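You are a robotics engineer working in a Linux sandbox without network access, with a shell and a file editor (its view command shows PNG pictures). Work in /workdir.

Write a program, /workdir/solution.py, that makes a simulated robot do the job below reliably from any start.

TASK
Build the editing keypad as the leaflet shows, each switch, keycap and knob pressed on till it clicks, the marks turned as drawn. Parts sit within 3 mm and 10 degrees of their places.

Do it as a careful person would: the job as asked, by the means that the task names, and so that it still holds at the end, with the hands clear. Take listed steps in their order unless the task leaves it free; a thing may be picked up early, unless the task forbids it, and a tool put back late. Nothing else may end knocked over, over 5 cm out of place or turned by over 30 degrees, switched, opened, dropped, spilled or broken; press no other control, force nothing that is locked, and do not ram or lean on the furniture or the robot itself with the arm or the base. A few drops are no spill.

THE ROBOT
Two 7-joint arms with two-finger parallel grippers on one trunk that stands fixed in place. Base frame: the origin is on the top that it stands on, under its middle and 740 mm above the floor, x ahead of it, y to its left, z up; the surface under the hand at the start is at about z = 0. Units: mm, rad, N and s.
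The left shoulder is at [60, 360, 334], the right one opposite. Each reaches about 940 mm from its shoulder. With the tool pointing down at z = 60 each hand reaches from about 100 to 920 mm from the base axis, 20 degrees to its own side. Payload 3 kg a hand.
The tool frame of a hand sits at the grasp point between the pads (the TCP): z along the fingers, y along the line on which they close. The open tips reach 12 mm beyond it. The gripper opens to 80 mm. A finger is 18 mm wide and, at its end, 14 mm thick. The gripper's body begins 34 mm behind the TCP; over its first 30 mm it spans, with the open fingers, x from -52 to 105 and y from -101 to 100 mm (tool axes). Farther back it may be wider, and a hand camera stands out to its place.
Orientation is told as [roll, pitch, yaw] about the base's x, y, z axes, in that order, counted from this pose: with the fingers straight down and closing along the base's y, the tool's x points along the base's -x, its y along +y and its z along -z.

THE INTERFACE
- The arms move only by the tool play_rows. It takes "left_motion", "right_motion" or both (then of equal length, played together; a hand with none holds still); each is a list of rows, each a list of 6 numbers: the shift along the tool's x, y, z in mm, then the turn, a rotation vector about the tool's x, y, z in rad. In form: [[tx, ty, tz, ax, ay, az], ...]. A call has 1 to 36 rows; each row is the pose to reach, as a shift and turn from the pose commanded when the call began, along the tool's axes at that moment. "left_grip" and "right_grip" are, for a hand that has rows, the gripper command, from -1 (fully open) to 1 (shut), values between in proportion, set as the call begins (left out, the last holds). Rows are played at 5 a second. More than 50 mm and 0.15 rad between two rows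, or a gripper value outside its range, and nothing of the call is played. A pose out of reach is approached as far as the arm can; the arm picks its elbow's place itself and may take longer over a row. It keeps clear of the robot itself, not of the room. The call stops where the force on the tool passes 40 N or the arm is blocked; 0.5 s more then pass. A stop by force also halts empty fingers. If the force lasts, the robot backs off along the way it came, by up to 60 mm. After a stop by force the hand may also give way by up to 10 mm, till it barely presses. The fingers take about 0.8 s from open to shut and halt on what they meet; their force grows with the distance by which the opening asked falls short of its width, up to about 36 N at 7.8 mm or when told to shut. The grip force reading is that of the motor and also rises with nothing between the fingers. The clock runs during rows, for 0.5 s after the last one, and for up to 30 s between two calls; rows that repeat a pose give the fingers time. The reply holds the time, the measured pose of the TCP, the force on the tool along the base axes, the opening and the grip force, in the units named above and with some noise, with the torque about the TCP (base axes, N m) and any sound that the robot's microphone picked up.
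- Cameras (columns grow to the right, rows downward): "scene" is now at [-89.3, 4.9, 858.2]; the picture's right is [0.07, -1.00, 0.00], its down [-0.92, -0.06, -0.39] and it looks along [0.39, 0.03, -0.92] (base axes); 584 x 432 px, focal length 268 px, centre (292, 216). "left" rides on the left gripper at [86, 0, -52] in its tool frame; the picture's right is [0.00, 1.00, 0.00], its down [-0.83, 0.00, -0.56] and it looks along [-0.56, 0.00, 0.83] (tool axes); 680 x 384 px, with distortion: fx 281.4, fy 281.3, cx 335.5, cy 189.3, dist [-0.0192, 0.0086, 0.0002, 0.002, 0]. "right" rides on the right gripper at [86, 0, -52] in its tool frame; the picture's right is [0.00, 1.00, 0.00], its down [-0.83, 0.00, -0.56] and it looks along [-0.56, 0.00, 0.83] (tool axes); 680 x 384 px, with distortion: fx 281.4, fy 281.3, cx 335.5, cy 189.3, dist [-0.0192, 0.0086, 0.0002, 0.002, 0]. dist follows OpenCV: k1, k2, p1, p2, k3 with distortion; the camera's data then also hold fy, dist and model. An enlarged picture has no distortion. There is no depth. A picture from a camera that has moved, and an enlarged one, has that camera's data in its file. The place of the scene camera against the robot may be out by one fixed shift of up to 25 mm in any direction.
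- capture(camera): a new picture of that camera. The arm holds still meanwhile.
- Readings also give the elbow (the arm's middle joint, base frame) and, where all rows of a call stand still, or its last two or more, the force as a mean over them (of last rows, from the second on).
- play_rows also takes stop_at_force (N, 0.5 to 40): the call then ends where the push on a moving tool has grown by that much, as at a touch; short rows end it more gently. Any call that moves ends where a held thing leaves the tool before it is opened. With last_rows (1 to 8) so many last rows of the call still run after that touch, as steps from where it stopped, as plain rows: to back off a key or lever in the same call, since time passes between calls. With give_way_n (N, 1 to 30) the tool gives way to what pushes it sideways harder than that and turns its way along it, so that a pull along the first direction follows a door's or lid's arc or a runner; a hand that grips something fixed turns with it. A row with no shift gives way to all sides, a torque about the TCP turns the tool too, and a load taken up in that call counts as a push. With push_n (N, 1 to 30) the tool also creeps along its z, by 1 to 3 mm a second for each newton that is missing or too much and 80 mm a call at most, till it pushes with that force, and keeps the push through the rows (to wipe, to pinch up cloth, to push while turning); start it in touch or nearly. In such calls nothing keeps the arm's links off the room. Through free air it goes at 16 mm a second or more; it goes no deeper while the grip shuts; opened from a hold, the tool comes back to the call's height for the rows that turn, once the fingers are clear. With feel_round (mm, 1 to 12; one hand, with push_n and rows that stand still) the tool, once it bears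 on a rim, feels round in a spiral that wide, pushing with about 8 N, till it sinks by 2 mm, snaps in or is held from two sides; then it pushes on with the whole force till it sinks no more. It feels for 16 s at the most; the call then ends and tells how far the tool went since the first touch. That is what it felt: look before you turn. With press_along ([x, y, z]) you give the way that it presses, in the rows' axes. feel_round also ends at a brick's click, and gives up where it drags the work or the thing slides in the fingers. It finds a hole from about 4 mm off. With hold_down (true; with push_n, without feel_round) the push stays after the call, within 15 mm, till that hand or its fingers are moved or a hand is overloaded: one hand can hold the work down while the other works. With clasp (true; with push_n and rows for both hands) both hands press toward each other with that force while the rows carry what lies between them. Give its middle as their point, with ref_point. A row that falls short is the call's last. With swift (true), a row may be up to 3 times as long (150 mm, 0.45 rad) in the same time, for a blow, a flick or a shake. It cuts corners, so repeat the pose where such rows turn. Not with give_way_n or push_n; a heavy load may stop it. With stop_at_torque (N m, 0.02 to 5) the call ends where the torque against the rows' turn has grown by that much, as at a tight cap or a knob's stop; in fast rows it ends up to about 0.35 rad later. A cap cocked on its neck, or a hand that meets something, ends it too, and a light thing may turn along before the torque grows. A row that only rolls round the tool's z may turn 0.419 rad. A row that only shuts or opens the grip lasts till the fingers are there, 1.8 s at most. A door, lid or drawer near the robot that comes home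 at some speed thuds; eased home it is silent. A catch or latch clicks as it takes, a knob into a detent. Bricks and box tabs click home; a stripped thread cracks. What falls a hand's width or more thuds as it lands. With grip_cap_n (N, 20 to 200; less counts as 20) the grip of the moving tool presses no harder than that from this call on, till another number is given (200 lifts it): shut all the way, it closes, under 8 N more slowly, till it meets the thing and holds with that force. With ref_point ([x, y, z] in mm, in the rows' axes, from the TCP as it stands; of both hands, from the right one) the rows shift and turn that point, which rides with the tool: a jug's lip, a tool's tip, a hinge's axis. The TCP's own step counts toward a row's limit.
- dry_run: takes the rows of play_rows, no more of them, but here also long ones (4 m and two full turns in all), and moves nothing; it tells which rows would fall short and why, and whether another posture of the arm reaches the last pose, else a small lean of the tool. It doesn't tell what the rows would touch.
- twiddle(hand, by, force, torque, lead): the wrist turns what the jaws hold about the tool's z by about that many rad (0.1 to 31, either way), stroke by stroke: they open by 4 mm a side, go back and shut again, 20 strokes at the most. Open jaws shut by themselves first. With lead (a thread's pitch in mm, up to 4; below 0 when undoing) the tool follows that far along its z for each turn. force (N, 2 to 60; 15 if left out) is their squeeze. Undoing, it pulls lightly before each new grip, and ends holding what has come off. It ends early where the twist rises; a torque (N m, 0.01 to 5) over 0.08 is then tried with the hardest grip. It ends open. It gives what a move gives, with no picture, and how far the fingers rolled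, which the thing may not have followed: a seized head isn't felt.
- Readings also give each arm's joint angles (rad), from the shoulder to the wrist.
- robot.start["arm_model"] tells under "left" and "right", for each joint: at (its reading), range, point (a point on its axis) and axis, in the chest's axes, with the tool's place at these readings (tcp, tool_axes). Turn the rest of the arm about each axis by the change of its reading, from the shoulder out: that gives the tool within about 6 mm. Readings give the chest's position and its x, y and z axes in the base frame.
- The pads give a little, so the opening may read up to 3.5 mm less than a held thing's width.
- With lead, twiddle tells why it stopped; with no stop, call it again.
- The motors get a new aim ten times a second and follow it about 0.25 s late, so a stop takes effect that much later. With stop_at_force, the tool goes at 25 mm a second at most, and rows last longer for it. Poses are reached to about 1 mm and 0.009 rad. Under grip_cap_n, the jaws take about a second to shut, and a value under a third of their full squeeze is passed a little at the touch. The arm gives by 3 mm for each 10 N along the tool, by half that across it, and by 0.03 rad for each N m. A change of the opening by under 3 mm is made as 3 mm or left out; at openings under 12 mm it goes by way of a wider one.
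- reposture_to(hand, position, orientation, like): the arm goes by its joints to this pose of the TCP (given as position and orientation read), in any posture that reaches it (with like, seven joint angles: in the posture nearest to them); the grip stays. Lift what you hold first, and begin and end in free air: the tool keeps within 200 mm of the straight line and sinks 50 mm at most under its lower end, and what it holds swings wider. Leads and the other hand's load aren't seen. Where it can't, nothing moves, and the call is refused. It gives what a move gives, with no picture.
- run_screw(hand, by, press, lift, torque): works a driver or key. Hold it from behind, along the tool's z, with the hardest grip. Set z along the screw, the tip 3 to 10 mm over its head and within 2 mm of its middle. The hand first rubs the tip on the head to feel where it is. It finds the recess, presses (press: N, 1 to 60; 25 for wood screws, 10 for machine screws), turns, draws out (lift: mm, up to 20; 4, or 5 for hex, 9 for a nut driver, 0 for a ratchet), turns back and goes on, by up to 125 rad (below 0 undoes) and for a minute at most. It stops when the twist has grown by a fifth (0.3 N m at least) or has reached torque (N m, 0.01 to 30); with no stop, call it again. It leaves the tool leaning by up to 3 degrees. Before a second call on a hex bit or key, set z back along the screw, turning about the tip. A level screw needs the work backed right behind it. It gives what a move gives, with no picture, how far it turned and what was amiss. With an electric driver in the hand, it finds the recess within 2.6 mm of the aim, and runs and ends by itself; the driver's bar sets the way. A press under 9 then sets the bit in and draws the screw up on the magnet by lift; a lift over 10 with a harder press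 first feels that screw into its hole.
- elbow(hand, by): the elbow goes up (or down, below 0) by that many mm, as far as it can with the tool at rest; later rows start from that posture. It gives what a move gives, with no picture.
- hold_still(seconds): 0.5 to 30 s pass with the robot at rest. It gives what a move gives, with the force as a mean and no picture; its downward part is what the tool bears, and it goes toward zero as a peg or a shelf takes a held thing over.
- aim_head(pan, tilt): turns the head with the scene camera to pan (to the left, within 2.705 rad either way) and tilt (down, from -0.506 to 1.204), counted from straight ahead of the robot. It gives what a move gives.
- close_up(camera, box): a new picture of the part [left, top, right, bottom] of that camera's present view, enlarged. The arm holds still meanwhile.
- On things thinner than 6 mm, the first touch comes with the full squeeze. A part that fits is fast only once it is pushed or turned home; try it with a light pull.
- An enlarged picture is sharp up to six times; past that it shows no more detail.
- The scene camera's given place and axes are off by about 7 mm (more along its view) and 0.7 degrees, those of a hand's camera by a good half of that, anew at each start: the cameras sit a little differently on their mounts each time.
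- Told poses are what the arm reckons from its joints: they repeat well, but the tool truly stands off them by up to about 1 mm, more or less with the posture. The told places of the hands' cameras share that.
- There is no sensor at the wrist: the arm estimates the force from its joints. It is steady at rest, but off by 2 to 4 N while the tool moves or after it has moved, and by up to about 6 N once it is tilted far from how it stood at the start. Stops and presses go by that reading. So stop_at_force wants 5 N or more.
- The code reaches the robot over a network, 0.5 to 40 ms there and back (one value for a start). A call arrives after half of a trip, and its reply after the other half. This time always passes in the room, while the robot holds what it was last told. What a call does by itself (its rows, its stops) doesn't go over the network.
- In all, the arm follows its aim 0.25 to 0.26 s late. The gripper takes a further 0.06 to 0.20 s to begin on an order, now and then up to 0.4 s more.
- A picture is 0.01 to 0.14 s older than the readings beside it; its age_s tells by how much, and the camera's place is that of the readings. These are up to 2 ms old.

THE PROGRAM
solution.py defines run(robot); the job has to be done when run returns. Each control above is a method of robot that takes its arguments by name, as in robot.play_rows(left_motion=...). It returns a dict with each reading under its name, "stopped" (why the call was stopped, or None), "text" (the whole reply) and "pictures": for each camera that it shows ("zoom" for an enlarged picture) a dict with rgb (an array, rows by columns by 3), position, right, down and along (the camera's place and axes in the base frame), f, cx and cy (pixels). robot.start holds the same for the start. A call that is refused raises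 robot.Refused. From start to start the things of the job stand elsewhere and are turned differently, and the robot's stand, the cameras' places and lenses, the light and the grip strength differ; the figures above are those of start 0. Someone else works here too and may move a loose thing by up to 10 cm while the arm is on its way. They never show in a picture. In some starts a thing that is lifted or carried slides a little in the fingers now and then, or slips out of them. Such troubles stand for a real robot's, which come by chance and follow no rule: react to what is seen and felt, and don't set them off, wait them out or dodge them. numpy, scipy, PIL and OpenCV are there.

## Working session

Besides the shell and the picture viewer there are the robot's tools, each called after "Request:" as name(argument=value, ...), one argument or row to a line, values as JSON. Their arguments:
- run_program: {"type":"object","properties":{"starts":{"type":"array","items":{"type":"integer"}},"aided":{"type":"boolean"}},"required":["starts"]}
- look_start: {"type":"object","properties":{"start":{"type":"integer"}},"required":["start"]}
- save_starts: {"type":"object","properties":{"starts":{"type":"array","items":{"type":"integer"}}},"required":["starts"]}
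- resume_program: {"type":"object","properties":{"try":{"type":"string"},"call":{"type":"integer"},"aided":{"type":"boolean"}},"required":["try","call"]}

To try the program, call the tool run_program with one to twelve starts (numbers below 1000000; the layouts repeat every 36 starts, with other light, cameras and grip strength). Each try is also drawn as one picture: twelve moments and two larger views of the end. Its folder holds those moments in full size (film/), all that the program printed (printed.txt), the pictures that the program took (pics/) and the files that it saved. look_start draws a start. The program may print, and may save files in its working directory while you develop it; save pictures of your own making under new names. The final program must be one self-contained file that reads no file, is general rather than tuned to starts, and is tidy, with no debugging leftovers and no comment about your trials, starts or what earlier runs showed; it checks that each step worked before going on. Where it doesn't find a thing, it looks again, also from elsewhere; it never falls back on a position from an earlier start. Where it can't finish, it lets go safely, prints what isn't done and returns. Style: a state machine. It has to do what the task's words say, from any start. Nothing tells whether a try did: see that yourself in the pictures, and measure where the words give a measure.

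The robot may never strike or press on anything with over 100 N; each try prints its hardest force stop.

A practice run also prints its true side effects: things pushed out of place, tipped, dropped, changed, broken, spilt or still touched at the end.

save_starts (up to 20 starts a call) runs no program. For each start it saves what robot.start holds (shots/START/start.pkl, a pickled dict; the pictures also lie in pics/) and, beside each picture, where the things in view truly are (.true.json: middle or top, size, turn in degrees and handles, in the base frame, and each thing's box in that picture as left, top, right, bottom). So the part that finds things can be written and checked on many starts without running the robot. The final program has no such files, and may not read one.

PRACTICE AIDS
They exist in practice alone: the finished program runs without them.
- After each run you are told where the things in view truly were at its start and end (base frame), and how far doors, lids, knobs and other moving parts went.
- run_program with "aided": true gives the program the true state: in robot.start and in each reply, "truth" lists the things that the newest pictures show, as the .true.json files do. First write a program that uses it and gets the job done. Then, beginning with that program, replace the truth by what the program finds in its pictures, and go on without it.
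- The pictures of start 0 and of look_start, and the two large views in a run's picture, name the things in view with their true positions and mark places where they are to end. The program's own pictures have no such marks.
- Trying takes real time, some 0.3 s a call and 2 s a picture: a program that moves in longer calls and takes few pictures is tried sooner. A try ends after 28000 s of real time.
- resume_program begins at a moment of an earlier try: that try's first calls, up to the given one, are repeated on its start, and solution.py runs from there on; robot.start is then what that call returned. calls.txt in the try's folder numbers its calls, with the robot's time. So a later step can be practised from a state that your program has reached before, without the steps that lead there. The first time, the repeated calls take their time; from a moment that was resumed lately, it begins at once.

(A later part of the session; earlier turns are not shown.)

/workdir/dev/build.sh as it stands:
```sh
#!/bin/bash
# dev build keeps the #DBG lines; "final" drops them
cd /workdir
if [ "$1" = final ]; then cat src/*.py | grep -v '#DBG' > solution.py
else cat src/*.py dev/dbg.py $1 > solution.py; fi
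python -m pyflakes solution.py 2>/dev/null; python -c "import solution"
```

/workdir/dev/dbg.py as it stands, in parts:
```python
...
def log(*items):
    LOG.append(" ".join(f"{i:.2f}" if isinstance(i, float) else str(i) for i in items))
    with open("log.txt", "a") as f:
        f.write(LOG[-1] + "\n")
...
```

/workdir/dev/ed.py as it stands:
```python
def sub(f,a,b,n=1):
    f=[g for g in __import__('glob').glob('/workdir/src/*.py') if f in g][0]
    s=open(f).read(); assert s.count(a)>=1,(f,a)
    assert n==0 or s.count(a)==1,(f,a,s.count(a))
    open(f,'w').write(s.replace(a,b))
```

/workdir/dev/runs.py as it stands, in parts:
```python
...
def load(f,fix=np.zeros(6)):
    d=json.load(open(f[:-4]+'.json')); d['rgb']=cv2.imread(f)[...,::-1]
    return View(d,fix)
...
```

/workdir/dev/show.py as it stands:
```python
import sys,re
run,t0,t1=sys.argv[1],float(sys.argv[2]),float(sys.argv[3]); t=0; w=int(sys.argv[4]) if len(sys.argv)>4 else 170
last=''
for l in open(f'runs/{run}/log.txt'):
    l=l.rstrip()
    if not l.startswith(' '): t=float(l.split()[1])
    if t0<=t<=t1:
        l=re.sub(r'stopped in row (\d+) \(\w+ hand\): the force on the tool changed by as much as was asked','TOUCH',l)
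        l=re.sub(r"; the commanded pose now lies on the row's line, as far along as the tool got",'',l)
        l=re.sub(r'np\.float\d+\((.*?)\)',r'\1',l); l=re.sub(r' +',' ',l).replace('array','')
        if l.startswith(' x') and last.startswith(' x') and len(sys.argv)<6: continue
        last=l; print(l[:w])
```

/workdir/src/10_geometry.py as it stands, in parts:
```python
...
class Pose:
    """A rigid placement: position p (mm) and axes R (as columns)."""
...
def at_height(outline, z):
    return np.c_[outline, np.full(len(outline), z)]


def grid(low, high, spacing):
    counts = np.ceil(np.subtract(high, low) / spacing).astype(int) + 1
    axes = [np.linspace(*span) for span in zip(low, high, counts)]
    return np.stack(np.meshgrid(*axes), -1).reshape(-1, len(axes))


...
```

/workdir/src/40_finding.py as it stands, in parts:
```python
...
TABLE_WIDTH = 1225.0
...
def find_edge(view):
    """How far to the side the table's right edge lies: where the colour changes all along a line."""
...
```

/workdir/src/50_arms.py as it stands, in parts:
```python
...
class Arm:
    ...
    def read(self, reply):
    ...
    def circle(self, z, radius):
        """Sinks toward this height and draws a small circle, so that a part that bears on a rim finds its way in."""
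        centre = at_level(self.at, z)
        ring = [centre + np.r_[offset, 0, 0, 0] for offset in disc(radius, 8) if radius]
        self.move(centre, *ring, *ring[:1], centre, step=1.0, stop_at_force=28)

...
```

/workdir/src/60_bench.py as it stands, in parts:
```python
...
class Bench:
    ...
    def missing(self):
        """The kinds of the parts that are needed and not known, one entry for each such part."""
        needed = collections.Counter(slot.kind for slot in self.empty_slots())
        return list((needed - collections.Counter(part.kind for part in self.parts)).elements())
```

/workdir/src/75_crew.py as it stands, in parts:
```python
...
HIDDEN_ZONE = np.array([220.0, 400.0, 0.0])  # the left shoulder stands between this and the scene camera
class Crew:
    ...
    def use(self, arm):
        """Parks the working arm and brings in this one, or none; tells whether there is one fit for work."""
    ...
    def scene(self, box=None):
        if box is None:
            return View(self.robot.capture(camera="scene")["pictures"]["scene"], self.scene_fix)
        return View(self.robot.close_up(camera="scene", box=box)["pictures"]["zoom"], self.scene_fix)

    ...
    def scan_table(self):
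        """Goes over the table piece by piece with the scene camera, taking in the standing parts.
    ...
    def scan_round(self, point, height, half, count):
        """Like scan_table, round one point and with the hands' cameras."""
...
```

```bash
cd /workdir; python dev/show.py 044_start25 30 500 220 all | grep -v "^ x \|odd\|creep\|fix\|case\|agreed" | head -50;  python dev/brief.py 'runs/044_start*' odd | cut -c1-200 | sed -n 70,140p
```

```text
survey 52.50
 parts [('black', 110, -141), ('pink ', 132, -49), ('switc', 112, 103), ('switc', 132, -11), ('switc', 80, -86), ('switc', 56, 140), ('red k', 283, -279), ('yello', 234, -243), ('purpl', 320, -352), ('orang', 353, -298),
choose 89.70
search 89.70
 suspects []
 suspects [(0.13, 136, 336, 8), (0.08, 304, 388, 8), (0.06, 96, 440, 8), (0.06, 336, 392, 8)]
 suspects [(0.2, 269, -28, 29), (0.2, 313, -77, 30), (0.2, 313, -127, 29), (0.18, 272, -192, 34), (0.17, 276, -156, 34), (0.17, 360, -136, 8)]
 examined [269.02 -28.18 29.82] [269.02 -28.18 29.82] [('blue keycap', ([268.49, -4.59, 38.07]), 27.2, 70, 0.42), ('blue keycap', ([266.65, -26.69, 31.9 ]), 21.8, 115, 0.4), ('blue keycap', ([267.68, -13.48, 27.71]), 17.
 examined [313.45 -77.93 30.07] [313.45 -77.93 30.07] [('blue keycap', ([339.33, -86.53, 57.98]), 46.1, 39, 0.48), ('blue keycap', ([310.97, -78.5 , 29.11]), 20.1, 124, 0.41), ('blue keycap', ([342.14, -87.18, 48.69]), 3
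 examined [ 313.95 -127.93 29.9 ] [ 313.95 -127.93 29.9 ] [('blue keycap', ([ 342.05, -143.02, 45.32]), 31.9, 66, 0.43), ('blue keycap', ([ 314.44, -121.36, 24.61]), 11.1, 67, 0.49), ('blue keycap', ([ 315.93, -122.19, 2
 examined [ 272.49 -192.68 34. ] [ 272.49 -192.68 34. ] [('blue keycap', ([ 258.22, -204.37, 36. ]), 25.7, 26, 0.3), ('blue keycap', ([ 271.05, -192.21, 43.82]), 32.7, 66, 0.35)]
 examined [ 276.49 -156.68 34. ] [ 276.49 -156.68 34. ] [('blue keycap', ([ 250.93, -177.29, 38.84]), 30.0, 131, 0.3), ('blue keycap', ([ 270.34, -162.32, 37.66]), 27.6, 115, 0.26)]
 parts [('black', 110, -141), ('pink ', 132, -49), ('switc', 112, 103), ('switc', 132, -11), ('switc', 80, -86), ('switc', 56, 140), ('red k', 283, -279), ('yello', 234, -243), ('purpl', 320, -352), ('orang', 353, -298),
 suspects [(0.2, 315, 151, 8), (0.2, 318, 151, 8), (0.2, 139, 368, 8), (0.19, 140, 369, 8), (0.19, 140, 368, 8), (0.18, 139, 370, 8)]
 examined [315.75 151.24 8. ] [315.75 151.24 8. ] [('blue keycap', ([312.8 , 150.87, 3.8 ]), -8.8, 82, 0.28)]
 suspects [(0.12, 136, 336, 8), (0.08, 300, 388, 8), (0.04, 328, 404, 8), (0.04, 100, 440, 8)]
 suspects [(0.13, 90, 442, 8), (0.11, 138, 334, 8), (0.09, 282, 354, 8)]
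 suspects [(0.07, 393, 358, 8), (0.07, 341, 426, 8), (0.05, 377, 250, 8), (0.04, 417, 330, 8)]
 suspects [(0.1, 278, 436, 8), (0.06, 94, 440, 8)]
 suspects [(0.06, 413, 440, 8)]
 suspects [(0.1, 140, 350, 8), (0.05, 68, 258, 8)]
 suspects [(0.09, 66, 156, 8), (0.09, 198, 188, 8), (0.03, 262, 272, 8)]
 suspects [(0.2, 321, 156, 8), (0.11, 453, 128, 8), (0.06, 377, 244, 8), (0.05, 433, 248, 8), (0.05, 357, 304, 8), (0.03, 373, 176, 8)]
 suspects []
 suspects [(0.15, 64, 168, 8), (0.05, 80, 148, 8), (0.05, 120, 248, 8), (0.03, 144, 232, 8)]
 examined [ 64. 168. 8.] [ 64. 168. 8.] [('blue keycap', ([ 67.83, 147.1 , 15.82]), 5.7, 96, 0.3)]
 suspects [(0.12, 460, 258, 8), (0.07, 544, 358, 8), (0.05, 508, 430, 8), (0.04, 580, 330, 8), (0.03, 568, 366, 8)]
 suspects []
 suspects [(0.1, 456, 128, 8), (0.07, 532, 200, 8), (0.05, 464, 252, 8), (0.04, 512, 292, 8), (0.03, 548, 168, 8), (0.03, 472, 104, 8)]
 suspects [(0.12, 102, -6, 8), (0.12, 306, 154, 8), (0.12, 306, 42, 8), (0.11, 66, -6, 8), (0.1, 102, 34, 8), (0.08, 122, 106, 8)]
 suspects [(0.2, 321, 150, 8), (0.1, 349, 2, 8), (0.1, 449, 126, 8), (0.09, 317, 42, 8), (0.09, 345, 46, 8), (0.05, 361, 26, 8)]
 suspects [(0.32, 56, -14, 8), (0.1, 96, 34, 8), (0.07, 112, 154, 8), (0.06, 56, 30, 8), (0.06, 28, -50, 8), (0.05, 116, 70, 8)]
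 examined [ 56. -14. 8.] [ 56. -14. 8.] [('blue keycap', ([78.22, -5.42, 4.37]), -2.2, 6, 0.37)]
 suspects [(0.09, 456, 126, 8), (0.09, 360, 2, 8), (0.04, 528, 146, 8)]
 suspects [(0.13, 102, -12, 8), (0.09, 230, -100, 8), (0.08, 66, -20, 8), (0.08, 306, 36, 8), (0.07, 170, -100, 8), (0.06, 198, -60, 8)]
 suspects [(0.2, 312, -27, 29), (0.2, 268, -28, 29), (0.2, 269, -53, 29), (0.2, 269, -78, 29), (0.17, 361, -136, 8), (0.15, 313, -52, 29)]
 examined [312.9 -27.99 29.11] [312.9 -27.99 29.11] [('blue keycap', ([313.29, -4.34, 37.52]), 26.2, 67, 0.4), ('blue keycap', ([310.03, -30.83, 26.64]), 18.6, 18, 0.5), ('blue keycap', ([313.08, -31.23, 24.48]), 11.0, 6
 examined [269.16 -53.44 29.23] [269.16 -53.44 29.23] [('blue keycap', ([266.55, -76.74, 25.51]), 14.7, 125, 0.39), ('blue keycap', ([269.24, -56.6 , 24.21]), 10.8, 72, 0.45), ('blue keycap', ([269.21, -56.57, 24.22]), 1
 examined [269.41 -78.44 29.34] [269.41 -78.44 29.34] [('blue keycap', ([ 258.69, -102.31, 36.32]), 23.2, 77, 0.36), ('blue keycap', ([269.33, -81.76, 24.26]), 11.2, 81, 0.43), ('blue keycap', ([267.6 , -78.35, 30.06]), 
 examined [ 361.33 -136. 8. ] [ 361.33 -136. 8. ] [('blue keycap', ([ 370.02, -124.7 , 12.42]), 2.7, 128, 0.43), ('blue keycap', ([ 372.68, -126.38, 17.74]), 8.0, 32, 0.47)]
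 suspects [(0.12, 92, -140, 8), (0.11, -68, -56, 8), (0.1, 32, -124, 8), (0.08, 120, -52, 8), (0.07, 76, -72, 8), (0.06, 52, -48, 8)]
 suspects [(0.09, 360, -184, 8), (0.04, 376, -112, 8), (0.03, 388, -72, 8)]
 suspects [(0.12, 226, -294, 8), (0.08, 266, -270, 8), (0.06, 214, -254, 8), (0.05, 130, -310, 8), (0.05, 182, -258, 8), (0.04, 250, -214, 8)]
 suspects [(0.09, 341, -190, 34), (0.08, 249, -190, 34), (0.08, 349, -198, 8), (0.07, 313, -334, 8), (0.06, 349, -286, 8), (0.06, 261, -278, 8)]
 suspects [(0.08, 100, -142, 8), (0.07, 56, -174, 8), (0.05, 64, -258, 8), (0.05, 92, -278, 8), (0.05, 132, -306, 8), (0.05, 76, -190, 8)]
 suspects [(0.08, 424, -350, 8), (0.04, 368, -290, 8)]
choose 441.50
 JOB left switch [331.95 31.88 15.8 -0.63 0. ] -> switch 1 [313.04 -28.34 39.18 -1.56 0. ] 1
approach 449.90
 seen [-0.02 0.24 0. ] 1.00
138 l swit(406,371)>s2 z0.3 w14.5 <DROP> <search> S S E[sw z7 t152 0.81;sw z0.0 t127 0.84]
165 x15 l swit(332,199,-0.3)>Non z-0.6 w14.6 <search> S E[sw z0.3 t138 0.81;sw z0.3 t138 0.81]
211 x10 l swit(271,17,-0.3)>Non z0.1 w14.6 <search> S E[sw z0.7 t77 0.91]
259 x10 l swit(270,-55,-0.5)>Non z-0.1 w14.6
290 l swit(395,220)>s2 z0.3 w14.3 <DROP> <search> S S E[sw z19.5 t63 0.91;sw z19.5 t63 0.91]
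321 x10 l swit(332,149,-0.3)>Non z0.1 w14.8
389 l swit(294,-72)>s3 z-0.1 w14.5 <DROP> <search> S
530 x2 r swit(217,362,-0.3)>Non z0.3 w14.5
585 x2 l swit(262,388,0.3)>Non z-0.5 w14.5
661 l swit(72,182,0.8)>Non z0.2 w14.8
887 x17 r yell(458,26)>Non z0.1 w17.0
935 x26 r blue(88,-85,-0.5)>Non z0.3 w17.2
1008 r knob(250,308)>k2 z0.2 w21.1 h0.1,0.0/1.0 T4.5 P12.3* a0.5/1.0 <finish> end 1030.50
== runs/044_start27
 <find_case> <survey>
348 l swit(369,435)>s8 z-0.4 w14.4 h0.0,-0.7/1.0 T0.6 C0.9 <!!> C0.3 C0.8 <!!> C2.5 H-0.3* a2.1/0.8
403 x10 l swit(167,282,0.8)>Non z-0.2 w14.4
616 r blac(101,57,-0.3)>Non z-0.1 w16.9
668 x2 r whit(116,-80,0.3)>Non z-0.4 w16.8
720 r oran(440,-48,0.3)>Non z-0.2 w16.9
785 r knob(250,228)>k2 z0.0 w21.1 h0.8,0.2/1.0 T1.7 P17.2* a0.1/1.0 <finish> end 806.70
== runs/044_start28
 <find_case> <survey> <search> S S E[sw z-4.3 t115 0.18] S S E[sw z2.2 t92 0.14] E[sw z3.3 t136 0.15] S S S S S S E[sw z-5.9 t34 0.37] S S S S S S S
362 x34 l swit(151,-82)>s1 z0.4 w14.5 <DROP> <search> S
567 l swit(93,-19,-0.5)>Non z0.0 w14.5
627 l swit(116,200,-0.5)>Non z0.4 w14.5
822 r red(530,-244,0.6)>Non z-0.2 w17.0
883 r yell(445,-11,0.6)>Non z0.3 w17.0
935 r whit(464,-83)>Non z0.6 w17.2
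957 x3 l whit(391,-120)>Non z-0.5 w17.2
1038 l knob(223,291,-0.5)>Non z-0.1 w20.8 <search> S
1081 l knob(380,214)>k2 z-0.5 w21.2 h-0.7,-0.7/1.0 T1.2 P12.6* a0.8/0.9 <finish> end 1102.80
== runs/044_start29
 <find_case> <survey>
259 r swit(405,11)>s7 z0.0 w14.4 <DROP> <search> S
275 r swit(385,-23,0.3)>Non z0.4 w14.4
323 r swit(410,60,-0.3)>Non z0.2 w14.4
376 r swit(145,243,-0.5)>Non z-0.4 w14.4
570 l red(222,-287,-0.3)>Non z-0.4 w16.6
615 l whit(476,-267)>Non z-0.2 w17.0
637 l whit(381,-231)>whi z-0.1 w17.0 <DROP> <search> S S E[wh z24.1 t107 0.89;wh z24.1 t107 0.89]
669 x13 l whit(307,-63)>Non z0.4 w10.0 <lose> <search> S E[wh z23.9 t105 0.69;wh z24.0 t106 0.69;wh z23.9 t105 0.69]
710 x10 l whit(309,-62)>Non z0.1 w10.0 <search> S E[wh z0.1 t105 0.76;wh z0.1 t105 0.76]
756 x70 l whit(326,120,-0.5)>Non z-0.3 w17.8
826 l blue(411,133,0.6)>Non z0.3 w16.6
898 r knob(69,152)>k2 z-0.2 w20.7 h-0.1,-0.0/1.0 T4.9 P12.0* a0.3/0.9 <finish> end 934.10
== runs/044_start30
 <find_case> <survey> <search> S
376 r swit(188,262,-0.3)>Non z-0.3 w14.5
444 l swit(159,440,0.8)>Non z1.2 w14.5
629 x4 r yell(317,-51)>Non z-0.2 w17.4
716 r purp(172,-265,0.8)>Non z1.4 w17.1
765 r oran(56,106,-0.3)>Non z-0.2 w17.1
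849 l knob(186,329,0.8)>Non <ASTRAY> z5.3 w21.2 <lose> <search> S
869 x5 l knob(188,327,0.8)>Non z-0.1 w21.2
891 l knob(350,184)>k2 z-0.3 w21.2 h-0.8,-0.9/1.0 T5.2 P14.9* a1.0/1.0 <finish> end 914.40
== runs/044_start31
 <find_case> <survey> <search> S
140 l swit(405,265)>s2 z0.0 w14.6 h1.4,-0.6/1.0 T0.7 C0.9 <!!> C3.3 H-0.6* a0.5/0.8
225 r swit(302,294)>s5 z-0.4 w14.6 h-0.1,-0.1/1.0 T0.6 C0.9 <!!> C2.7 H-0.3* a0.7/0.8
267 r swit(454,104,-0.3)>Non z0.7 w14.6
328 l swit(246,416,-0.5)>Non z0.0 w14.6
399 l swit(231,505,0.3)>Non z0.2 w14.6
426 l swit(389,257)>s8 z0.1 w0.0 <lose> <search> S E[sw z-3.2 t17 0.07]
513 l swit(199,384,0.8)>Non z0.3 w14.6
736 r blue(147,192)>blu z-0.1 w17.1 <ASTRAY> h0.7,0.0/1.0 T3.2 P4.4* a0.4/1.0
758 r yell(168,-243,-0.5)>Non z-0.5 w17.1
814 r purp(449,-111)>Non z0.1 w17.1
877 r knob(126,-48,-0.3)>Non z-0.0 w21.4
900 r knob(263,-70)>k2 z0.5 w21.4 h-0.5,0.1/1.0 T1.9 P16.6* a1.3/0.9 <finish> end 934.70
```

View /workdir/runs/044_start25/film.png

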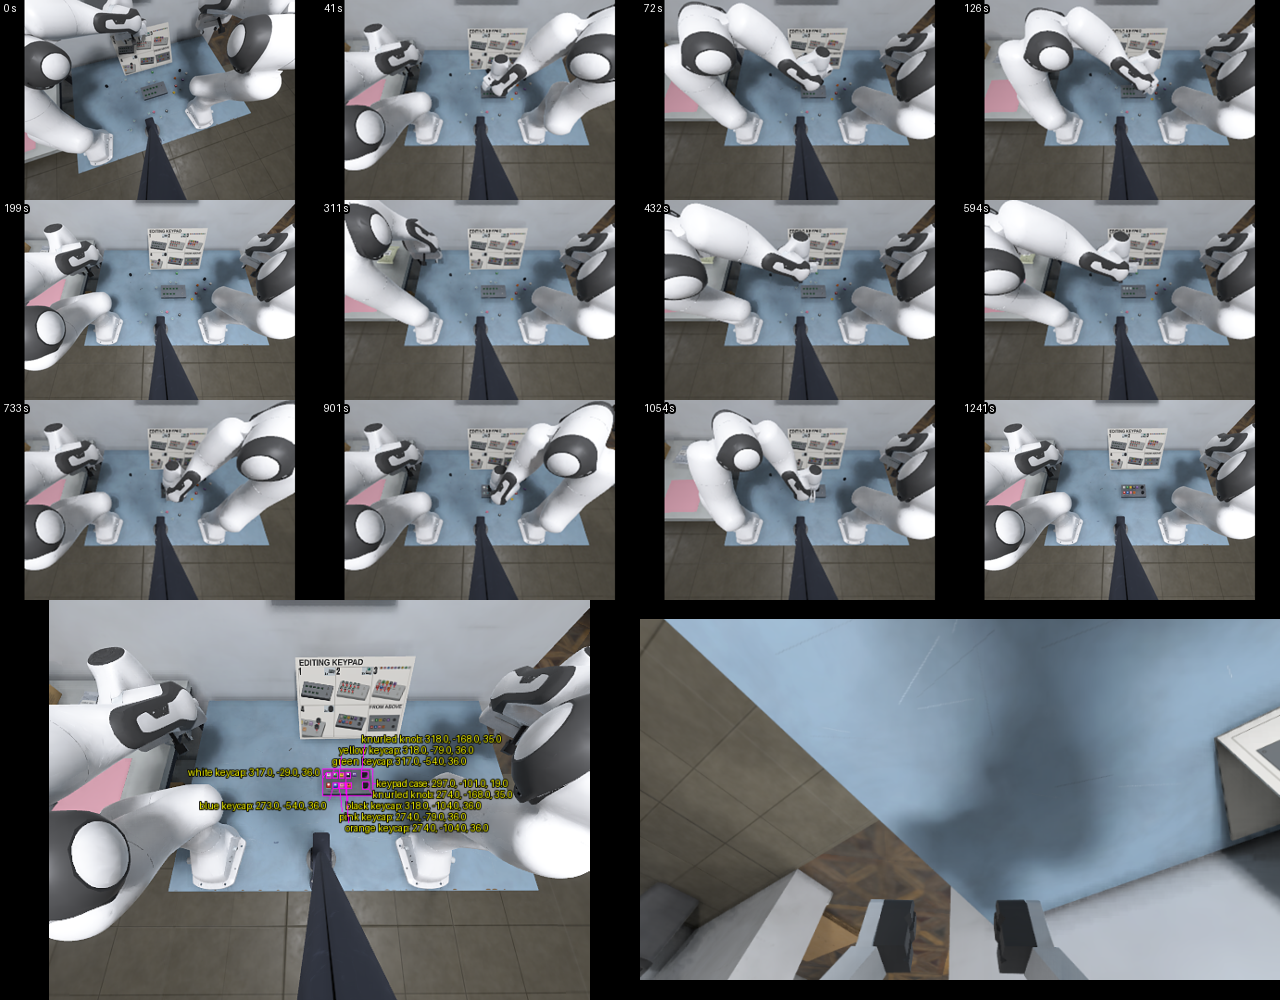

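```bash
cd /workdir; cat > /tmp/pos.py <<'E'
import glob,re,collections,numpy as np
import matplotlib; matplotlib.use('Agg')
E
python /tmp/pos.py 2>&1 | tail -1
cat > /tmp/pos.py <<'E'
import glob,re,collections,numpy as np,cv2
im=np.full((760,1400,3),255,np.uint8)
def px(x,y): return int(700-y),int(680-x)
for c,r in (((60,360),75),((60,-360),75),((0,0),52)): cv2.circle(im,px(*c),r,(0,0,0),1)
for y in range(-600,700,100): cv2.putText(im,str(y),px(-60,y+15),0,0.4,(0,0,0))
for x in range(0,700,100): cv2.putText(im,str(x),px(x,690),0,0.4,(0,0,0))
done={}
for d in sorted(glob.glob('runs/0[34]*_start*')):
    s=int(d.split('start')[1])%36
    try: L=open(d+'/log.txt').read().splitlines()
    except: continue
    if any('FORCED' in l or 'MISHAP' in l for l in L) and s in done: continue
    done[s]=L
for s,L in sorted(done.items()):
    P=next((eval(l.split('parts')[1].split('] [')[0]+']') for l in L if l.startswith('    parts')),[])
    edge=next((float(l.split()[1]) for l in L if l.startswith('    scene')),0)
    for n,x,y in P: cv2.circle(im,px(x,y),3,(0,150,0),-1)
    placed=[]; late=[]
    for l in L:
        if 'set down' in l or 'MISHAP' in l:
            pass
        m=re.match(r'  JOB \w+ (.*?) \[\s*(\S+)\s+(\S+)',l)
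        if m and m[1]!='case':
            x,y=float(m[2]),float(m[3])
            if min(np.hypot(x-a,y-b) for _,a,b in P)>15 and abs(y)>300: late.append((m[1][:4],int(x),int(y))); cv2.circle(im,px(x,y),4,(0,0,255),-1)
    cv2.line(im,px(600,edge),px(620,edge),(255,0,0))
    print(s,len(P),int(edge),late)
cv2.imwrite('/tmp/m.png',im)
E
python /tmp/pos.py
```

```text
ModuleNotFoundError: No module named 'matplotlib'
0 0 0 []
1 20 -634 []
2 20 -434 []
3 0 0 []
4 18 -434 [('swit', 263, 477), ('knob', 99, 474)]
5 20 -626 [('knob', 260, 423)]
6 17 -434 [('swit', 283, 304), ('swit', 205, 499), ('swit', 250, 399), ('knob', 113, 522)]
7 15 -434 []
8 20 -522 []
9 20 -522 []
10 20 -522 [('swit', 186, 381), ('swit', 409, 300)]
11 20 -626 []
12 0 0 []
13 20 -486 []
14 20 -526 []
15 20 -574 [('swit', 178, 326), ('swit', 192, 332)]
16 19 -530 [('swit', 307, 456)]
17 20 -526 []
18 0 0 []
19 19 -438 [('swit', 148, 476)]
20 19 -482 [('swit', 265, 522)]
21 19 -526 [('swit', 233, 410), ('swit', 199, 338)]
22 19 -526 [('swit', 156, 439)]
23 20 -638 []
24 20 -578 []
25 19 -722 [('blue', 191, -500)]
26 19 -518 [('swit', 261, 387)]
27 20 -518 []
28 19 -638 []
29 20 -618 []
30 19 -578 [('swit', 158, 440)]
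31 17 -522 [('swit', 245, 416), ('swit', 231, 505), ('swit', 198, 384)]
```

View /tmp/m.png

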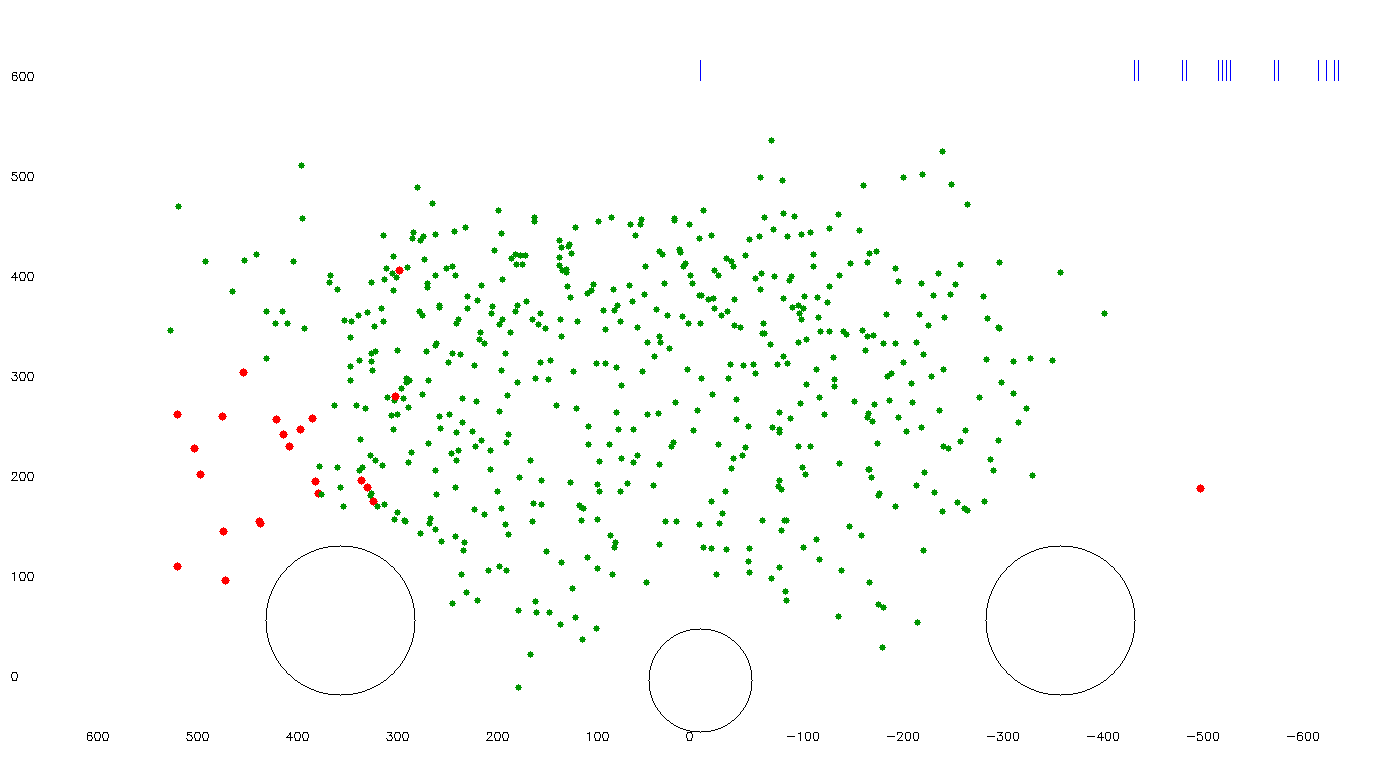

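```bash
cd /workdir; python dev/show.py 044_start28 30 370 620 all | grep -v "^ x \|odd\|creep\|fix\|case\|agreed" | cut -c1-620 | head -40; grep JOB runs/044_start28/log.txt | grep "switch \[" | cut -c1-100; sed -n 60,250p src/40_finding.py
```

```text
survey 48.70
 parts [('blue ', 174, -195), ('switc', 121, -119), ('switc', 150, -81), ('switc', 114, 201), ('black', 270, -239), ('green', 298, -301), ('knob', 311, -243), ('orang', 337, -183), ('pink ', 361, -101), ('switc', 372, -14), ('switc', 353, 63), ('switc', 356, 162), ('knob', 218, 292), ('red k', 529, -242), ('purpl', 385, -233), ('yello', 445, -11), ('white', 467, -83), ('switc', 423, 141), ('switc', 448, 287)] ['switch']
choose 91.40
search 91.40
 suspects []
 suspects [(0.19, 316, 260, 8), (0.15, 88, 448, 8), (0.11, 228, 304, 8), (0.09, 128, 316, 8), (0.05, 304, 384, 8), (0.04, 336, 384, 8)]
 examined [316. 260. 8.] [316. 260. 8.] [('switch', ([321.97, 252.72, 3.83]), -4.3, 115, 0.18)]
 suspects [(0.13, 273, -43, 34), (0.12, 261, -107, 34), (0.12, 245, -143, 34), (0.11, 225, -147, 8), (0.1, 341, -87, 8), (0.09, 301, 48, 34)]
 parts [('blue ', 174, -195), ('switc', 121, -119), ('switc', 150, -81), ('switc', 114, 201), ('black', 270, -239), ('green', 298, -301), ('knob', 311, -243), ('orang', 337, -183), ('pink ', 361, -101), ('switc', 372, -14), ('switc', 356, 162), ('switc', 353, 63), ('knob', 218, 292), ('red k', 529, -242), ('purpl', 385, -233), ('yello', 445, -11), ('white', 467, -83), ('switc', 423, 141), ('switc', 448, 287)] ['switch']
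 suspects [(0.2, 318, 250, 8), (0.19, 315, 249, 8), (0.17, 162, -409, 8), (0.17, 159, -410, 8), (0.16, 153, 401, 8), (0.16, 156, 399, 8)]
 examined [ 162.45 -409.76 8. ] [ 162.45 -409.76 8. ] [('switch', ([ 170.14, -406.72, 12.85]), 2.2, 92, 0.14)]
 examined [153.95 401.18 8. ] [153.95 401.18 8. ] [('switch', ([144.25, 370.3 , 11.74]), 3.3, 136, 0.15)]
 suspects [(0.11, 228, 304, 8), (0.08, 132, 320, 8), (0.06, 300, 384, 8), (0.05, 100, 440, 8), (0.04, 304, 452, 8), (0.04, 328, 396, 8)]
 suspects [(0.16, 86, 446, 8), (0.1, 230, 302, 8), (0.08, 126, 314, 8), (0.06, 286, 350, 8), (0.04, 290, 430, 8)]
 suspects [(0.19, 321, 254, 8), (0.06, 237, 298, 8), (0.06, 377, 342, 8), (0.06, 345, 418, 8), (0.03, 433, 302, 8)]
 suspects [(0.19, 86, 448, 8), (0.03, 66, 464, 8)]
 suspects [(0.05, 413, 520, 8)]
 suspects [(0.15, 64, 258, 8), (0.06, 136, 334, 8)]
 examined [ 64. 258. 8.] [ 64. 258. 8.] [('switch', ([ 48.2 , 277.57, 4.66]), -5.9, 34, 0.37)]
 suspects [(0.15, 239, -11, 32), (0.13, 306, 256, 8), (0.1, 306, 144, 8), (0.07, 182, 264, 8), (0.05, 138, 340, 8), (0.03, 206, 308, 8)]
 suspects [(0.2, 321, 248, 8), (0.13, 321, 140, 8), (0.09, 449, 224, 8), (0.07, 237, 292, 8), (0.07, 377, 332, 8), (0.06, 437, 280, 8)]
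 suspects [(0.07, 84, 452, 8), (0.04, 60, 464, 8)]
 suspects [(0.14, 64, 256, 8), (0.12, 68, 164, 8), (0.04, 84, 144, 8), (0.04, 64, 120, 8), (0.04, 120, 236, 8), (0.04, 136, 336, 8)]
 suspects [(0.05, 540, 354, 8), (0.04, 444, 298, 8)]
 suspects []
 suspects [(0.09, 456, 224, 8), (0.04, 372, 164, 8), (0.03, 560, 228, 8), (0.03, 420, 152, 8), (0.03, 512, 280, 8)]
choose 362.30
 JOB left switch [150.78 -81.84 15.8 -1.25 0. ] -> switch 1 [ 245.7 -120.81 40.43 4.78 0. ] 1
approach 362.30
 seen [-0.02 -0.24 0. ] 0.98
take 364.80
 gripped 0.40 14.50
carry 369.70
 . left 370.90 stopped in row 4 (left hand): the held thing left the tool; the commanded pose is now the measured one thud [151.2 -82.5 69.3] [ 0.6 -0.5 -2. ] 0.00
  JOB left switch [150.78 -81.84  15.8   -1.25   0.  ] -> switch 1 [ 245.7  -120.81   40.43    4.78 
  JOB left switch [151.16 -81.64  15.8   -1.25   0.  ] -> switch 1 [ 246.21 -120.1    40.08    4.79 
  JOB left switch [ 121.43 -119.05   15.8    -1.53    0.  ] -> switch 2 [244.08 -95.84  40.81   4.78
  JOB left switch [372.72 -14.76  15.8   -1.41   0.  ] -> switch 3 [242.38 -70.94  40.83   4.78   0.
  JOB left switch [353.77  63.12  15.8   -1.64   0.  ] -> switch 4 [240.63 -45.73  40.6    4.78   0.
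  JOB left switch [356.8  163.49  15.8   -0.8    0.  ] -> switch 5 [239.02 -20.88  40.41   4.78   0.
  JOB left switch [424.49 140.49  15.8    3.81   0.  ] -> switch 6 [ 289.33 -116.5    40.69    4.78 
  JOB left switch [449.65 288.18  15.8   -0.62   0.  ] -> switch 7 [288.05 -92.05  40.65   4.78   0.
  JOB left switch [ 92.7  -18.72  16.08   2.1   -0.5 ] -> None [379.54   5.98  16.08   4.79  -0.5 ] 
  JOB left switch [381.05   4.27  15.8   -1.49   0.  ] -> switch 8 [286.74 -66.59  40.74   4.79   0.
  JOB left switch [115.85 199.99  16.08   2.33  -0.5 ] -> None [379.76 102.99  16.08   4.79  -0.5 ] 
  JOB left switch [380.09 102.61  15.8   -1.49   0.  ] -> switch 9 [284.74 -41.06  40.67   4.79   0.
            mismatch = (((odd[:, 0] - odd[:, 1]).mean(1) / 0.9) ** 2 + (hue[:, 0] ** 2).sum(1) / 0.55 ** 2
                        + ((hue[:, 0] - hue[:, 1]) ** 2).sum(1) / 0.7 ** 2)
            hits.append(np.c_[explained[spot, entry] * np.exp(-mismatch), columns[spot], rows[spot], entry])
        hits = np.vstack(hits)
        hits = hits[hits[:, 0] > 0.45]
        return hits[np.argsort(-hits[:, 0])]


MARKS = MarkBank()


def find_parts(view, centre, half):
    """The parts that stand on the table within `half` of `centre`: upright, or in the case of knobs on either end."""
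    image, seen = view.flatten(Pose((*centre[:2], MARKS.LEVEL)), np.add(half, 16), MARKS.DENSITY)
    middle = (np.array(image.shape[1::-1]) - 1) / 2
    parts = []

    def add(kind, pixel, height, yaws, reaches):
        seen_at = np.r_[centre[:2] + (pixel - middle) / MARKS.DENSITY, MARKS.LEVEL]
        x, y, _ = view.on_level(view.project(seen_at), height)
        fits = [fit([view], kind.shape, Pose.flat(x, y, 0, yaw), reaches=reaches) for yaw in yaws]
        parts.append(max((Part(kind, pose, likeness(kind, pose, edges)) for pose, edges in fits),
                         key=lambda part: part.score))

    hits = MARKS.scan(image, seen)
    while len(hits):
        distances = np.linalg.norm(hits[:, 1:3] - hits[0, 1:3], axis=1) / MARKS.DENSITY
        kind, yaws = MARKS.entries[int(hits[0, 3])][0], []
        for entry in hits[(distances < 2) & (hits[:, 0] > 0.88 * hits[0, 0]), 3]:
            rival, yaw = MARKS.entries[int(entry)]
            if rival is kind and all(abs(wrap(yaw - other, kind.period)) > 0.3 for other in yaws):
                yaws.append(yaw)
        add(kind, hits[0, 1:3], kind.face, yaws[:5], (1.2, 0.6, 0.5))
        hits = hits[distances > 12]
    grey = np.log(image.mean(2) + 10)
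    darkness = cv2.GaussianBlur(grey, (0, 0), 20 * MARKS.DENSITY) - cv2.GaussianBlur(grey, (0, 0), 6 * MARKS.DENSITY)
    for row, column in np.argwhere((darkness == cv2.dilate(darkness, np.ones((31, 31)))) & (darkness > 0.15) & seen):
        patch = cv2.getRectSubPix(image, (17, 17), (float(column), float(row)))
        if np.ptp(np.median(patch, (0, 1))) < 30 and np.percentile(patch, 95) < 2 * np.median(patch) + 25:
            add(KNOB, np.array([column, row]), KNOB.top / 2, [0.0], (7, 4, 2, 1))
    return distinct([oriented(part, [view]) for part in parts if borne_out(part, view)])


def oriented(part, views):
    """The same part. A knob, whose outline doesn't tell its ends apart, is turned over if the views show
    a dark bore in its top, or none in its underside."""
    doubt = 0.0
    for view, (z, side) in itertools.product(views, ((0, -1), (KNOB.top, 1)) if part.kind is KNOB else ()):
        ray = view.camera.p - part.middle
        facing = side * part.pose.R[:, 2] @ ray / np.linalg.norm(ray)
        middle, ring = (np.median(view.sample(view.project(part.pose(at_height(disc(radius), z)))[None]))
                        for radius in (1.5, 6.8))
        doubt += side * max(0, facing - 0.25) * (np.log((ring + 4) / (middle + 4)) - 0.4)
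    return Part(KNOB, part.pose @ Pose(KNOB.top * UP, turn((np.pi, 0, 0))), part.score) if doubt > 0 else part


def borne_out(part, view):
    """Whether a view shows the whole of a fitted part, and as clearly as it should from that far."""
    least = 0.78 if part.kind.shape.marks and view.scale(part.middle) > 3 else 0.62
    return part.score > least and view.inside(view.project(part.pose(part.kind.points))).all()


def likeness(kind, pose, edges):
    """From 0 to 1, how well the pictures bear out a fitted part."""
    outline = agreement(edges, pose, False)
    return (outline + agreement(edges, pose)) / 2 if kind.shape.marks else outline


def distinct(parts):
    kept = []
    for part in sorted(parts, key=lambda part: -part.score):
        if all(np.linalg.norm(part.pose.p[:2] - other.pose.p[:2]) > 13 for other in kept):
            kept.append(part)
    return kept


def footprint(view, z=0.0):
    """Middle and half size of the piece of table that a view shows."""
    corners = view.on_level(rectangle(0, view.size[0], 0, view.size[1]), z)[:, :2]
    low, high = np.maximum(corners.min(0), TABLE_AREA[0]), np.minimum(corners.max(0), TABLE_AREA[1])
    return (low + high) / 2, np.maximum((high - low) / 2, 1)


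def find_edge(view):
    """How far to the side the table's right edge lies: where the colour changes all along a line."""
    image, seen = view.flatten(Pose((220, -550, 0)), (330, 180), 0.25)
    logs = cv2.GaussianBlur(np.log(image + 20), (0, 0), 1.0)
    tint = logs - 0.7 * logs.mean(2, keepdims=True)
    steps = np.minimum(np.linalg.norm(tint[4:] - tint[:-4], axis=2), 0.15) * seen[4:] * seen[:-4]
    return -722.0 + 4 * steps.mean(1).argmax()


def find_leaflet(view):
    """The pose of the leaflet: the board whose foot and lower sides best part white paper from its surroundings."""
    slope = np.array([LEAFLET_LEAN, 0, LEAFLET_HEIGHT]) / np.hypot(LEAFLET_LEAN, LEAFLET_HEIGHT)
    foot = [np.array([0, y, 0]) for y in np.linspace(-200, 200, 15)]
    sides = [up * slope + (0, side * LEAFLET_HALF, 0) for side in (-1, 1) for up in np.linspace(10, 130, 7)]
    inward = 6 * np.array([slope] * len(foot) + [(0, -np.sign(point[1]), 0) for point in sides])
    white = np.log(cv2.GaussianBlur(view.image.min(2), (0, 0), 0.7) + 10)
    places = np.mgrid[280:720:6, -300:500:8, 0:1].reshape(3, -1).T
    best = (0.1, None)
    for yaw in np.radians(np.arange(-12, 13, 2.0)):
        inner, outer = (view.sample(view.project(places[:, None] + Pose.flat(0, 0, 0, yaw)(foot + sides + k * inward)),
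                                    white) for k in (1, -1))
        scores = np.clip(inner - outer, -0.1, 0.3).mean(1)
        if scores.max() > best[0]:
            best = (scores.max(), Pose.flat(*places[scores.argmax()], yaw))
    if best[1] is None:
        return None
    return fit([view], LEAFLET, best[1], np.array([10, 10, 1e-3, 1e-5, 1e-5, 0.05]), (8, 5))[0]


def guess_case(view, centre, half, count=3):
    """Likely poses of the case: where the picture is busy at its rim and slots, and plain between them."""
    density, margin = 0.6, 125
    image, seen = view.flatten(Pose((*centre[:2], PLATE_Z + 2)), np.add(half, margin), density)
    logs = cv2.GaussianBlur(np.log(image + 25), (0, 0), 1.0)
    slope = np.sqrt(sum(cv2.Sobel(logs, -1, *way, scale=0.125) ** 2 for way in ((1, 0), (0, 1))).sum(2))
    busy = np.where(seen, np.clip(slope / 0.06, 0.2, 1), 0.4).astype(np.float32)
    size = round(margin * density)
    grid = np.stack([*np.meshgrid(*[np.arange(-size, size + 1) / density] * 2), np.zeros((2 * size + 1,) * 2)], -1)
    rim = (np.abs(grid[..., :2]) - CASE_HALF).max(2)
    slot = np.minimum(np.abs(grid[..., None, :2] - SOCKETS).max(3).min(2) - 9.5,
                      np.linalg.norm(grid[..., None, :2] - SHAFTS, axis=3).min(2) - 7)
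    pattern = np.zeros(rim.shape, np.float32)
    for area, weight in ((np.abs(rim) < 2.5, 1), (slot < 0, 1.5), ((rim < -5) & (slot > 2), -2.5)):
        pattern[area] = weight / area.sum()
    guesses = []
    for degrees in range(0, 360, 3):
        turned = cv2.warpAffine(pattern, cv2.getRotationMatrix2D((size, size), -degrees, 1), pattern.shape)
        scores = cv2.matchTemplate(busy, turned, cv2.TM_CCORR)
        _, score, _, at = cv2.minMaxLoc(scores)
        x, y = centre[:2] + (at - (np.array(scores.shape[::-1]) - 1) / 2) / density
        guesses.append((score, Pose.flat(x, y, 0, np.radians(degrees))))
    kept = []
    for _, pose in sorted(guesses, key=lambda guess: -guess[0]):
        if all(np.linalg.norm(pose.p - other.p) > 20 or abs(wrap(pose.yaw - other.yaw)) > 0.3 for other in kept):
            kept.append(pose)
    return kept[:count]


def shows_sockets(view, case):
    """Whether a view takes in all the sockets of a case at this pose."""
    sockets = case(at_height(SOCKETS, PLATE_Z))
    return np.all(view.inside(view.project(sockets), 7 * view.scale(case.p)) & ~view.hidden(sockets, view.screens))


def fit_case(view, shape, guesses, height=1.0, tilt=0.002):
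    """The best fit of the case from these guesses, or None if the picture bears none of them out.
    `height` and `tilt` are how far off the view's idea of the table may be."""
    def better(best, guess):
        if best[0] > 0.88:
            return best
        pose, _ = fit([view], shape, guess, np.array([8, 8, height, 1e-5, 1e-5, 0.05]), (5, 2.5, 1.2))
        pose, edges = fit([view], shape, pose, np.array([2, 2, height, tilt, tilt, 0.02]), (0.8, 0.5))
        score = min(agreement(edges, pose), 1.3 * agreement(edges, pose, False) + 0.1)
        return (score, pose) if score > best[0] + 0.05 else best

    best = functools.reduce(better, guesses, (0.5, None))
    # The rows of sockets also match fairly well when they are off by one. It takes a view of their ends to tell.
    shifted = [best[1] @ Pose((way * SOCKET_PITCH, 0, 0)) for way in (-1, 1) if best[1]]
    if all(shows_sockets(view, case) for case in shifted):
        best = functools.reduce(better, shifted, best)
    return best[1]


def calibrate(sightings, shape, case, leeway):
    """Refines together a camera's fix and the case's pose, from (view, pose at which it shows the case) pairs.
    `leeway` is how far the six coordinates of the one, then the other, may be off. Returns both, or None if
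    the views don't come to agree. Their cameras are corrected in place."""
    views, poses = zip(*sightings)
    state = np.zeros(12)
    for reach, tolerance in ((0.6, 30), (1.5, 0.7), (0.6, 0.3)):
        edges = [Edges(view, shape, pose) for view, pose in zip(views, poses)]
        if not all(len(edge.points) for edge in edges):
            return None
        for edge, pose in zip(edges, poses):
            edge.measure(pose, reach)

        def misses(trial):
            for view in views:
                view.camera = view.told.nudged(trial[:6])
            miss = np.concatenate([np.sqrt(edge.weights) * edge.misses(case.nudged(trial[6:])) for edge in edges])
            return np.r_[miss / (1 + (miss / tolerance) ** 2) ** 0.4, 3 * trial / leeway]

        state = least_squares(misses, state, x_scale=leeway, max_nfev=15).x
        misses(state)
        poses = [case.nudged(state[6:])] * len(views)
    agreed = np.mean([agreement([edge], poses[0]) for edge in edges])
    log("    agreed", [round(agreement([edge], poses[0]), 2) for edge in edges])  #DBG
    return (state[:6], poses[0]) if agreed > 0.55 else None
```

```bash
cd /workdir; python - <<'E'
import sys; sys.path.insert(0,'dev')
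from ed import sub
sub('75_','''HIDDEN_ZONE = np.array([220.0, 400.0, 0.0])  # the left shoulder stands between this and the scene camera
''','''# The shoulders and the mast stand between these places and the scene camera.
HIDDEN_ZONES = np.array([(220.0, 400.0, 0.0), (110.0, 0.0, 0.0), (220.0, -430.0, 0.0)])
''')
sub('75_','''        spots = at_height(grid((40, -380), (480, 520), 150), 0)
        for spot in [HIDDEN_ZONE] + sorted(spots, key=lambda spot: np.linalg.norm(spot - lost_at)):
            yield self.scan_round(spot, 135, 120, 1)
''','''        edge = self.bench.right_edge
        spots = at_height(grid((40, edge + 130), (480, edge + TABLE_WIDTH - 195), 150), 0)
        yield from self.scan_hidden_zones()
        for spot in sorted(spots, key=lambda spot: np.linalg.norm(spot - lost_at)):
            yield self.scan_round(spot, 135, 120, 1)
''')
sub('75_','''    def scans(self, lost_at, sure):
''','''    def scan_hidden_zones(self):
        """The suspects of a scan of each part of the table that the scene camera misses, while parts are missing."""
        return (self.scan_round(zone, 135, 140, 1) for zone in HIDDEN_ZONES
                if zone[1] > self.bench.right_edge + 130 and self.bench.missing())

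    def scans(self, lost_at, sure):
''')
sub('80_','(HIDDEN_ZONE, False)','(HIDDEN_ZONES[0], False)')
sub('80_','''        self.scan_table()
        for planner''','''        self.scan_table()
        list(self.scan_hidden_zones())
        for planner''')
sub('40_','''Pose((220, -550, 0)), (330, 180), 0.25)''','''Pose((220, -570, 0)), (330, 200), 0.25)''')
sub('40_','return -722.0 + 4','return -762.0 + 4')
E
grep -n "def flatten" -A16 src/30_vision.py; dev/build.sh; awk 'length>120 && !/#DBG/' src/*.py
cat > /tmp/z.py <<'E'
exec(open('/workdir/dev/runs.py').read())
for s in range(20,32):
    run=f'044_start{s}'
    L=open(f'runs/{run}/log.txt').read().splitlines()
    l=next(l for l in L if l.startswith('    scene')); n=[float(v) for v in re.findall(r'-?\d+\.?\d*',l)]
    F=sorted(glob.glob(f'runs/{run}/pics/*scene.png'))
    print(s,n[0],[find_edge(load(f,np.r_[n[1:4],np.radians(n[4:7])])) for f in F[1:5]])
E
python /tmp/z.py
```

```text
66:    def flatten(self, pose, half, density):
67-        """The x-y plane of `pose` as seen square on (columns along x, rows along y), and where it is in view."""
68-        xs, ys = (np.arange(-round(h * density), round(h * density) + 1) / density for h in np.broadcast_to(half, 2))
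69-        x, y = np.meshgrid(xs, ys)
70-        pixels = self.project(pose(np.stack([x, y, np.zeros_like(x)], -1)))
71-        blur = 0.4 * self.scale(pose.p) / density
72-        image = cv2.GaussianBlur(self.image, (0, 0), min(blur, 4.0)) if blur > 0.6 else self.image
73-        return self.sample(pixels, image), self.inside(pixels)
74-
75-
76-class Edges:
77-    """Points along the visible edges of a shape in one view, and where the picture shows those edges."""
78-
79-    def __init__(self, view, shape, pose):
80-        self.view = view
81-        eye = pose.inverse()(view.camera.p)
82-        outlines = [solid.points[cv2.convexHull(view.project(pose(solid.points)).astype(np.float32),
20 -482.0 [np.float64(-478.0), np.float64(-478.0), np.float64(-482.0), np.float64(-482.0)]
21 -526.0 [np.float64(-530.0), np.float64(-526.0), np.float64(-526.0), np.float64(-526.0)]
22 -526.0 [np.float64(-526.0), np.float64(-526.0), np.float64(-526.0), np.float64(-526.0)]
23 -638.0 [np.float64(-638.0), np.float64(-638.0), np.float64(-638.0), np.float64(-638.0)]
24 -578.0 [np.float64(-578.0), np.float64(-578.0), np.float64(-578.0), np.float64(-578.0)]
25 -722.0 [np.float64(-726.0), np.float64(-726.0), np.float64(-726.0), np.float64(-726.0)]
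26 -518.0 [np.float64(-518.0), np.float64(-518.0), np.float64(-518.0), np.float64(-518.0)]
27 -518.0 [np.float64(-518.0), np.float64(-518.0), np.float64(-518.0), np.float64(-518.0)]
28 -638.0 [np.float64(-638.0), np.float64(-638.0), np.float64(-638.0), np.float64(-638.0)]
29 -618.0 [np.float64(-622.0), np.float64(-618.0), np.float64(-618.0), np.float64(-618.0)]
30 -578.0 [np.float64(-578.0), np.float64(-578.0), np.float64(-578.0), np.float64(-578.0)]
31 -522.0 [np.float64(-522.0), np.float64(-522.0), np.float64(-522.0), np.float64(-522.0)]
```

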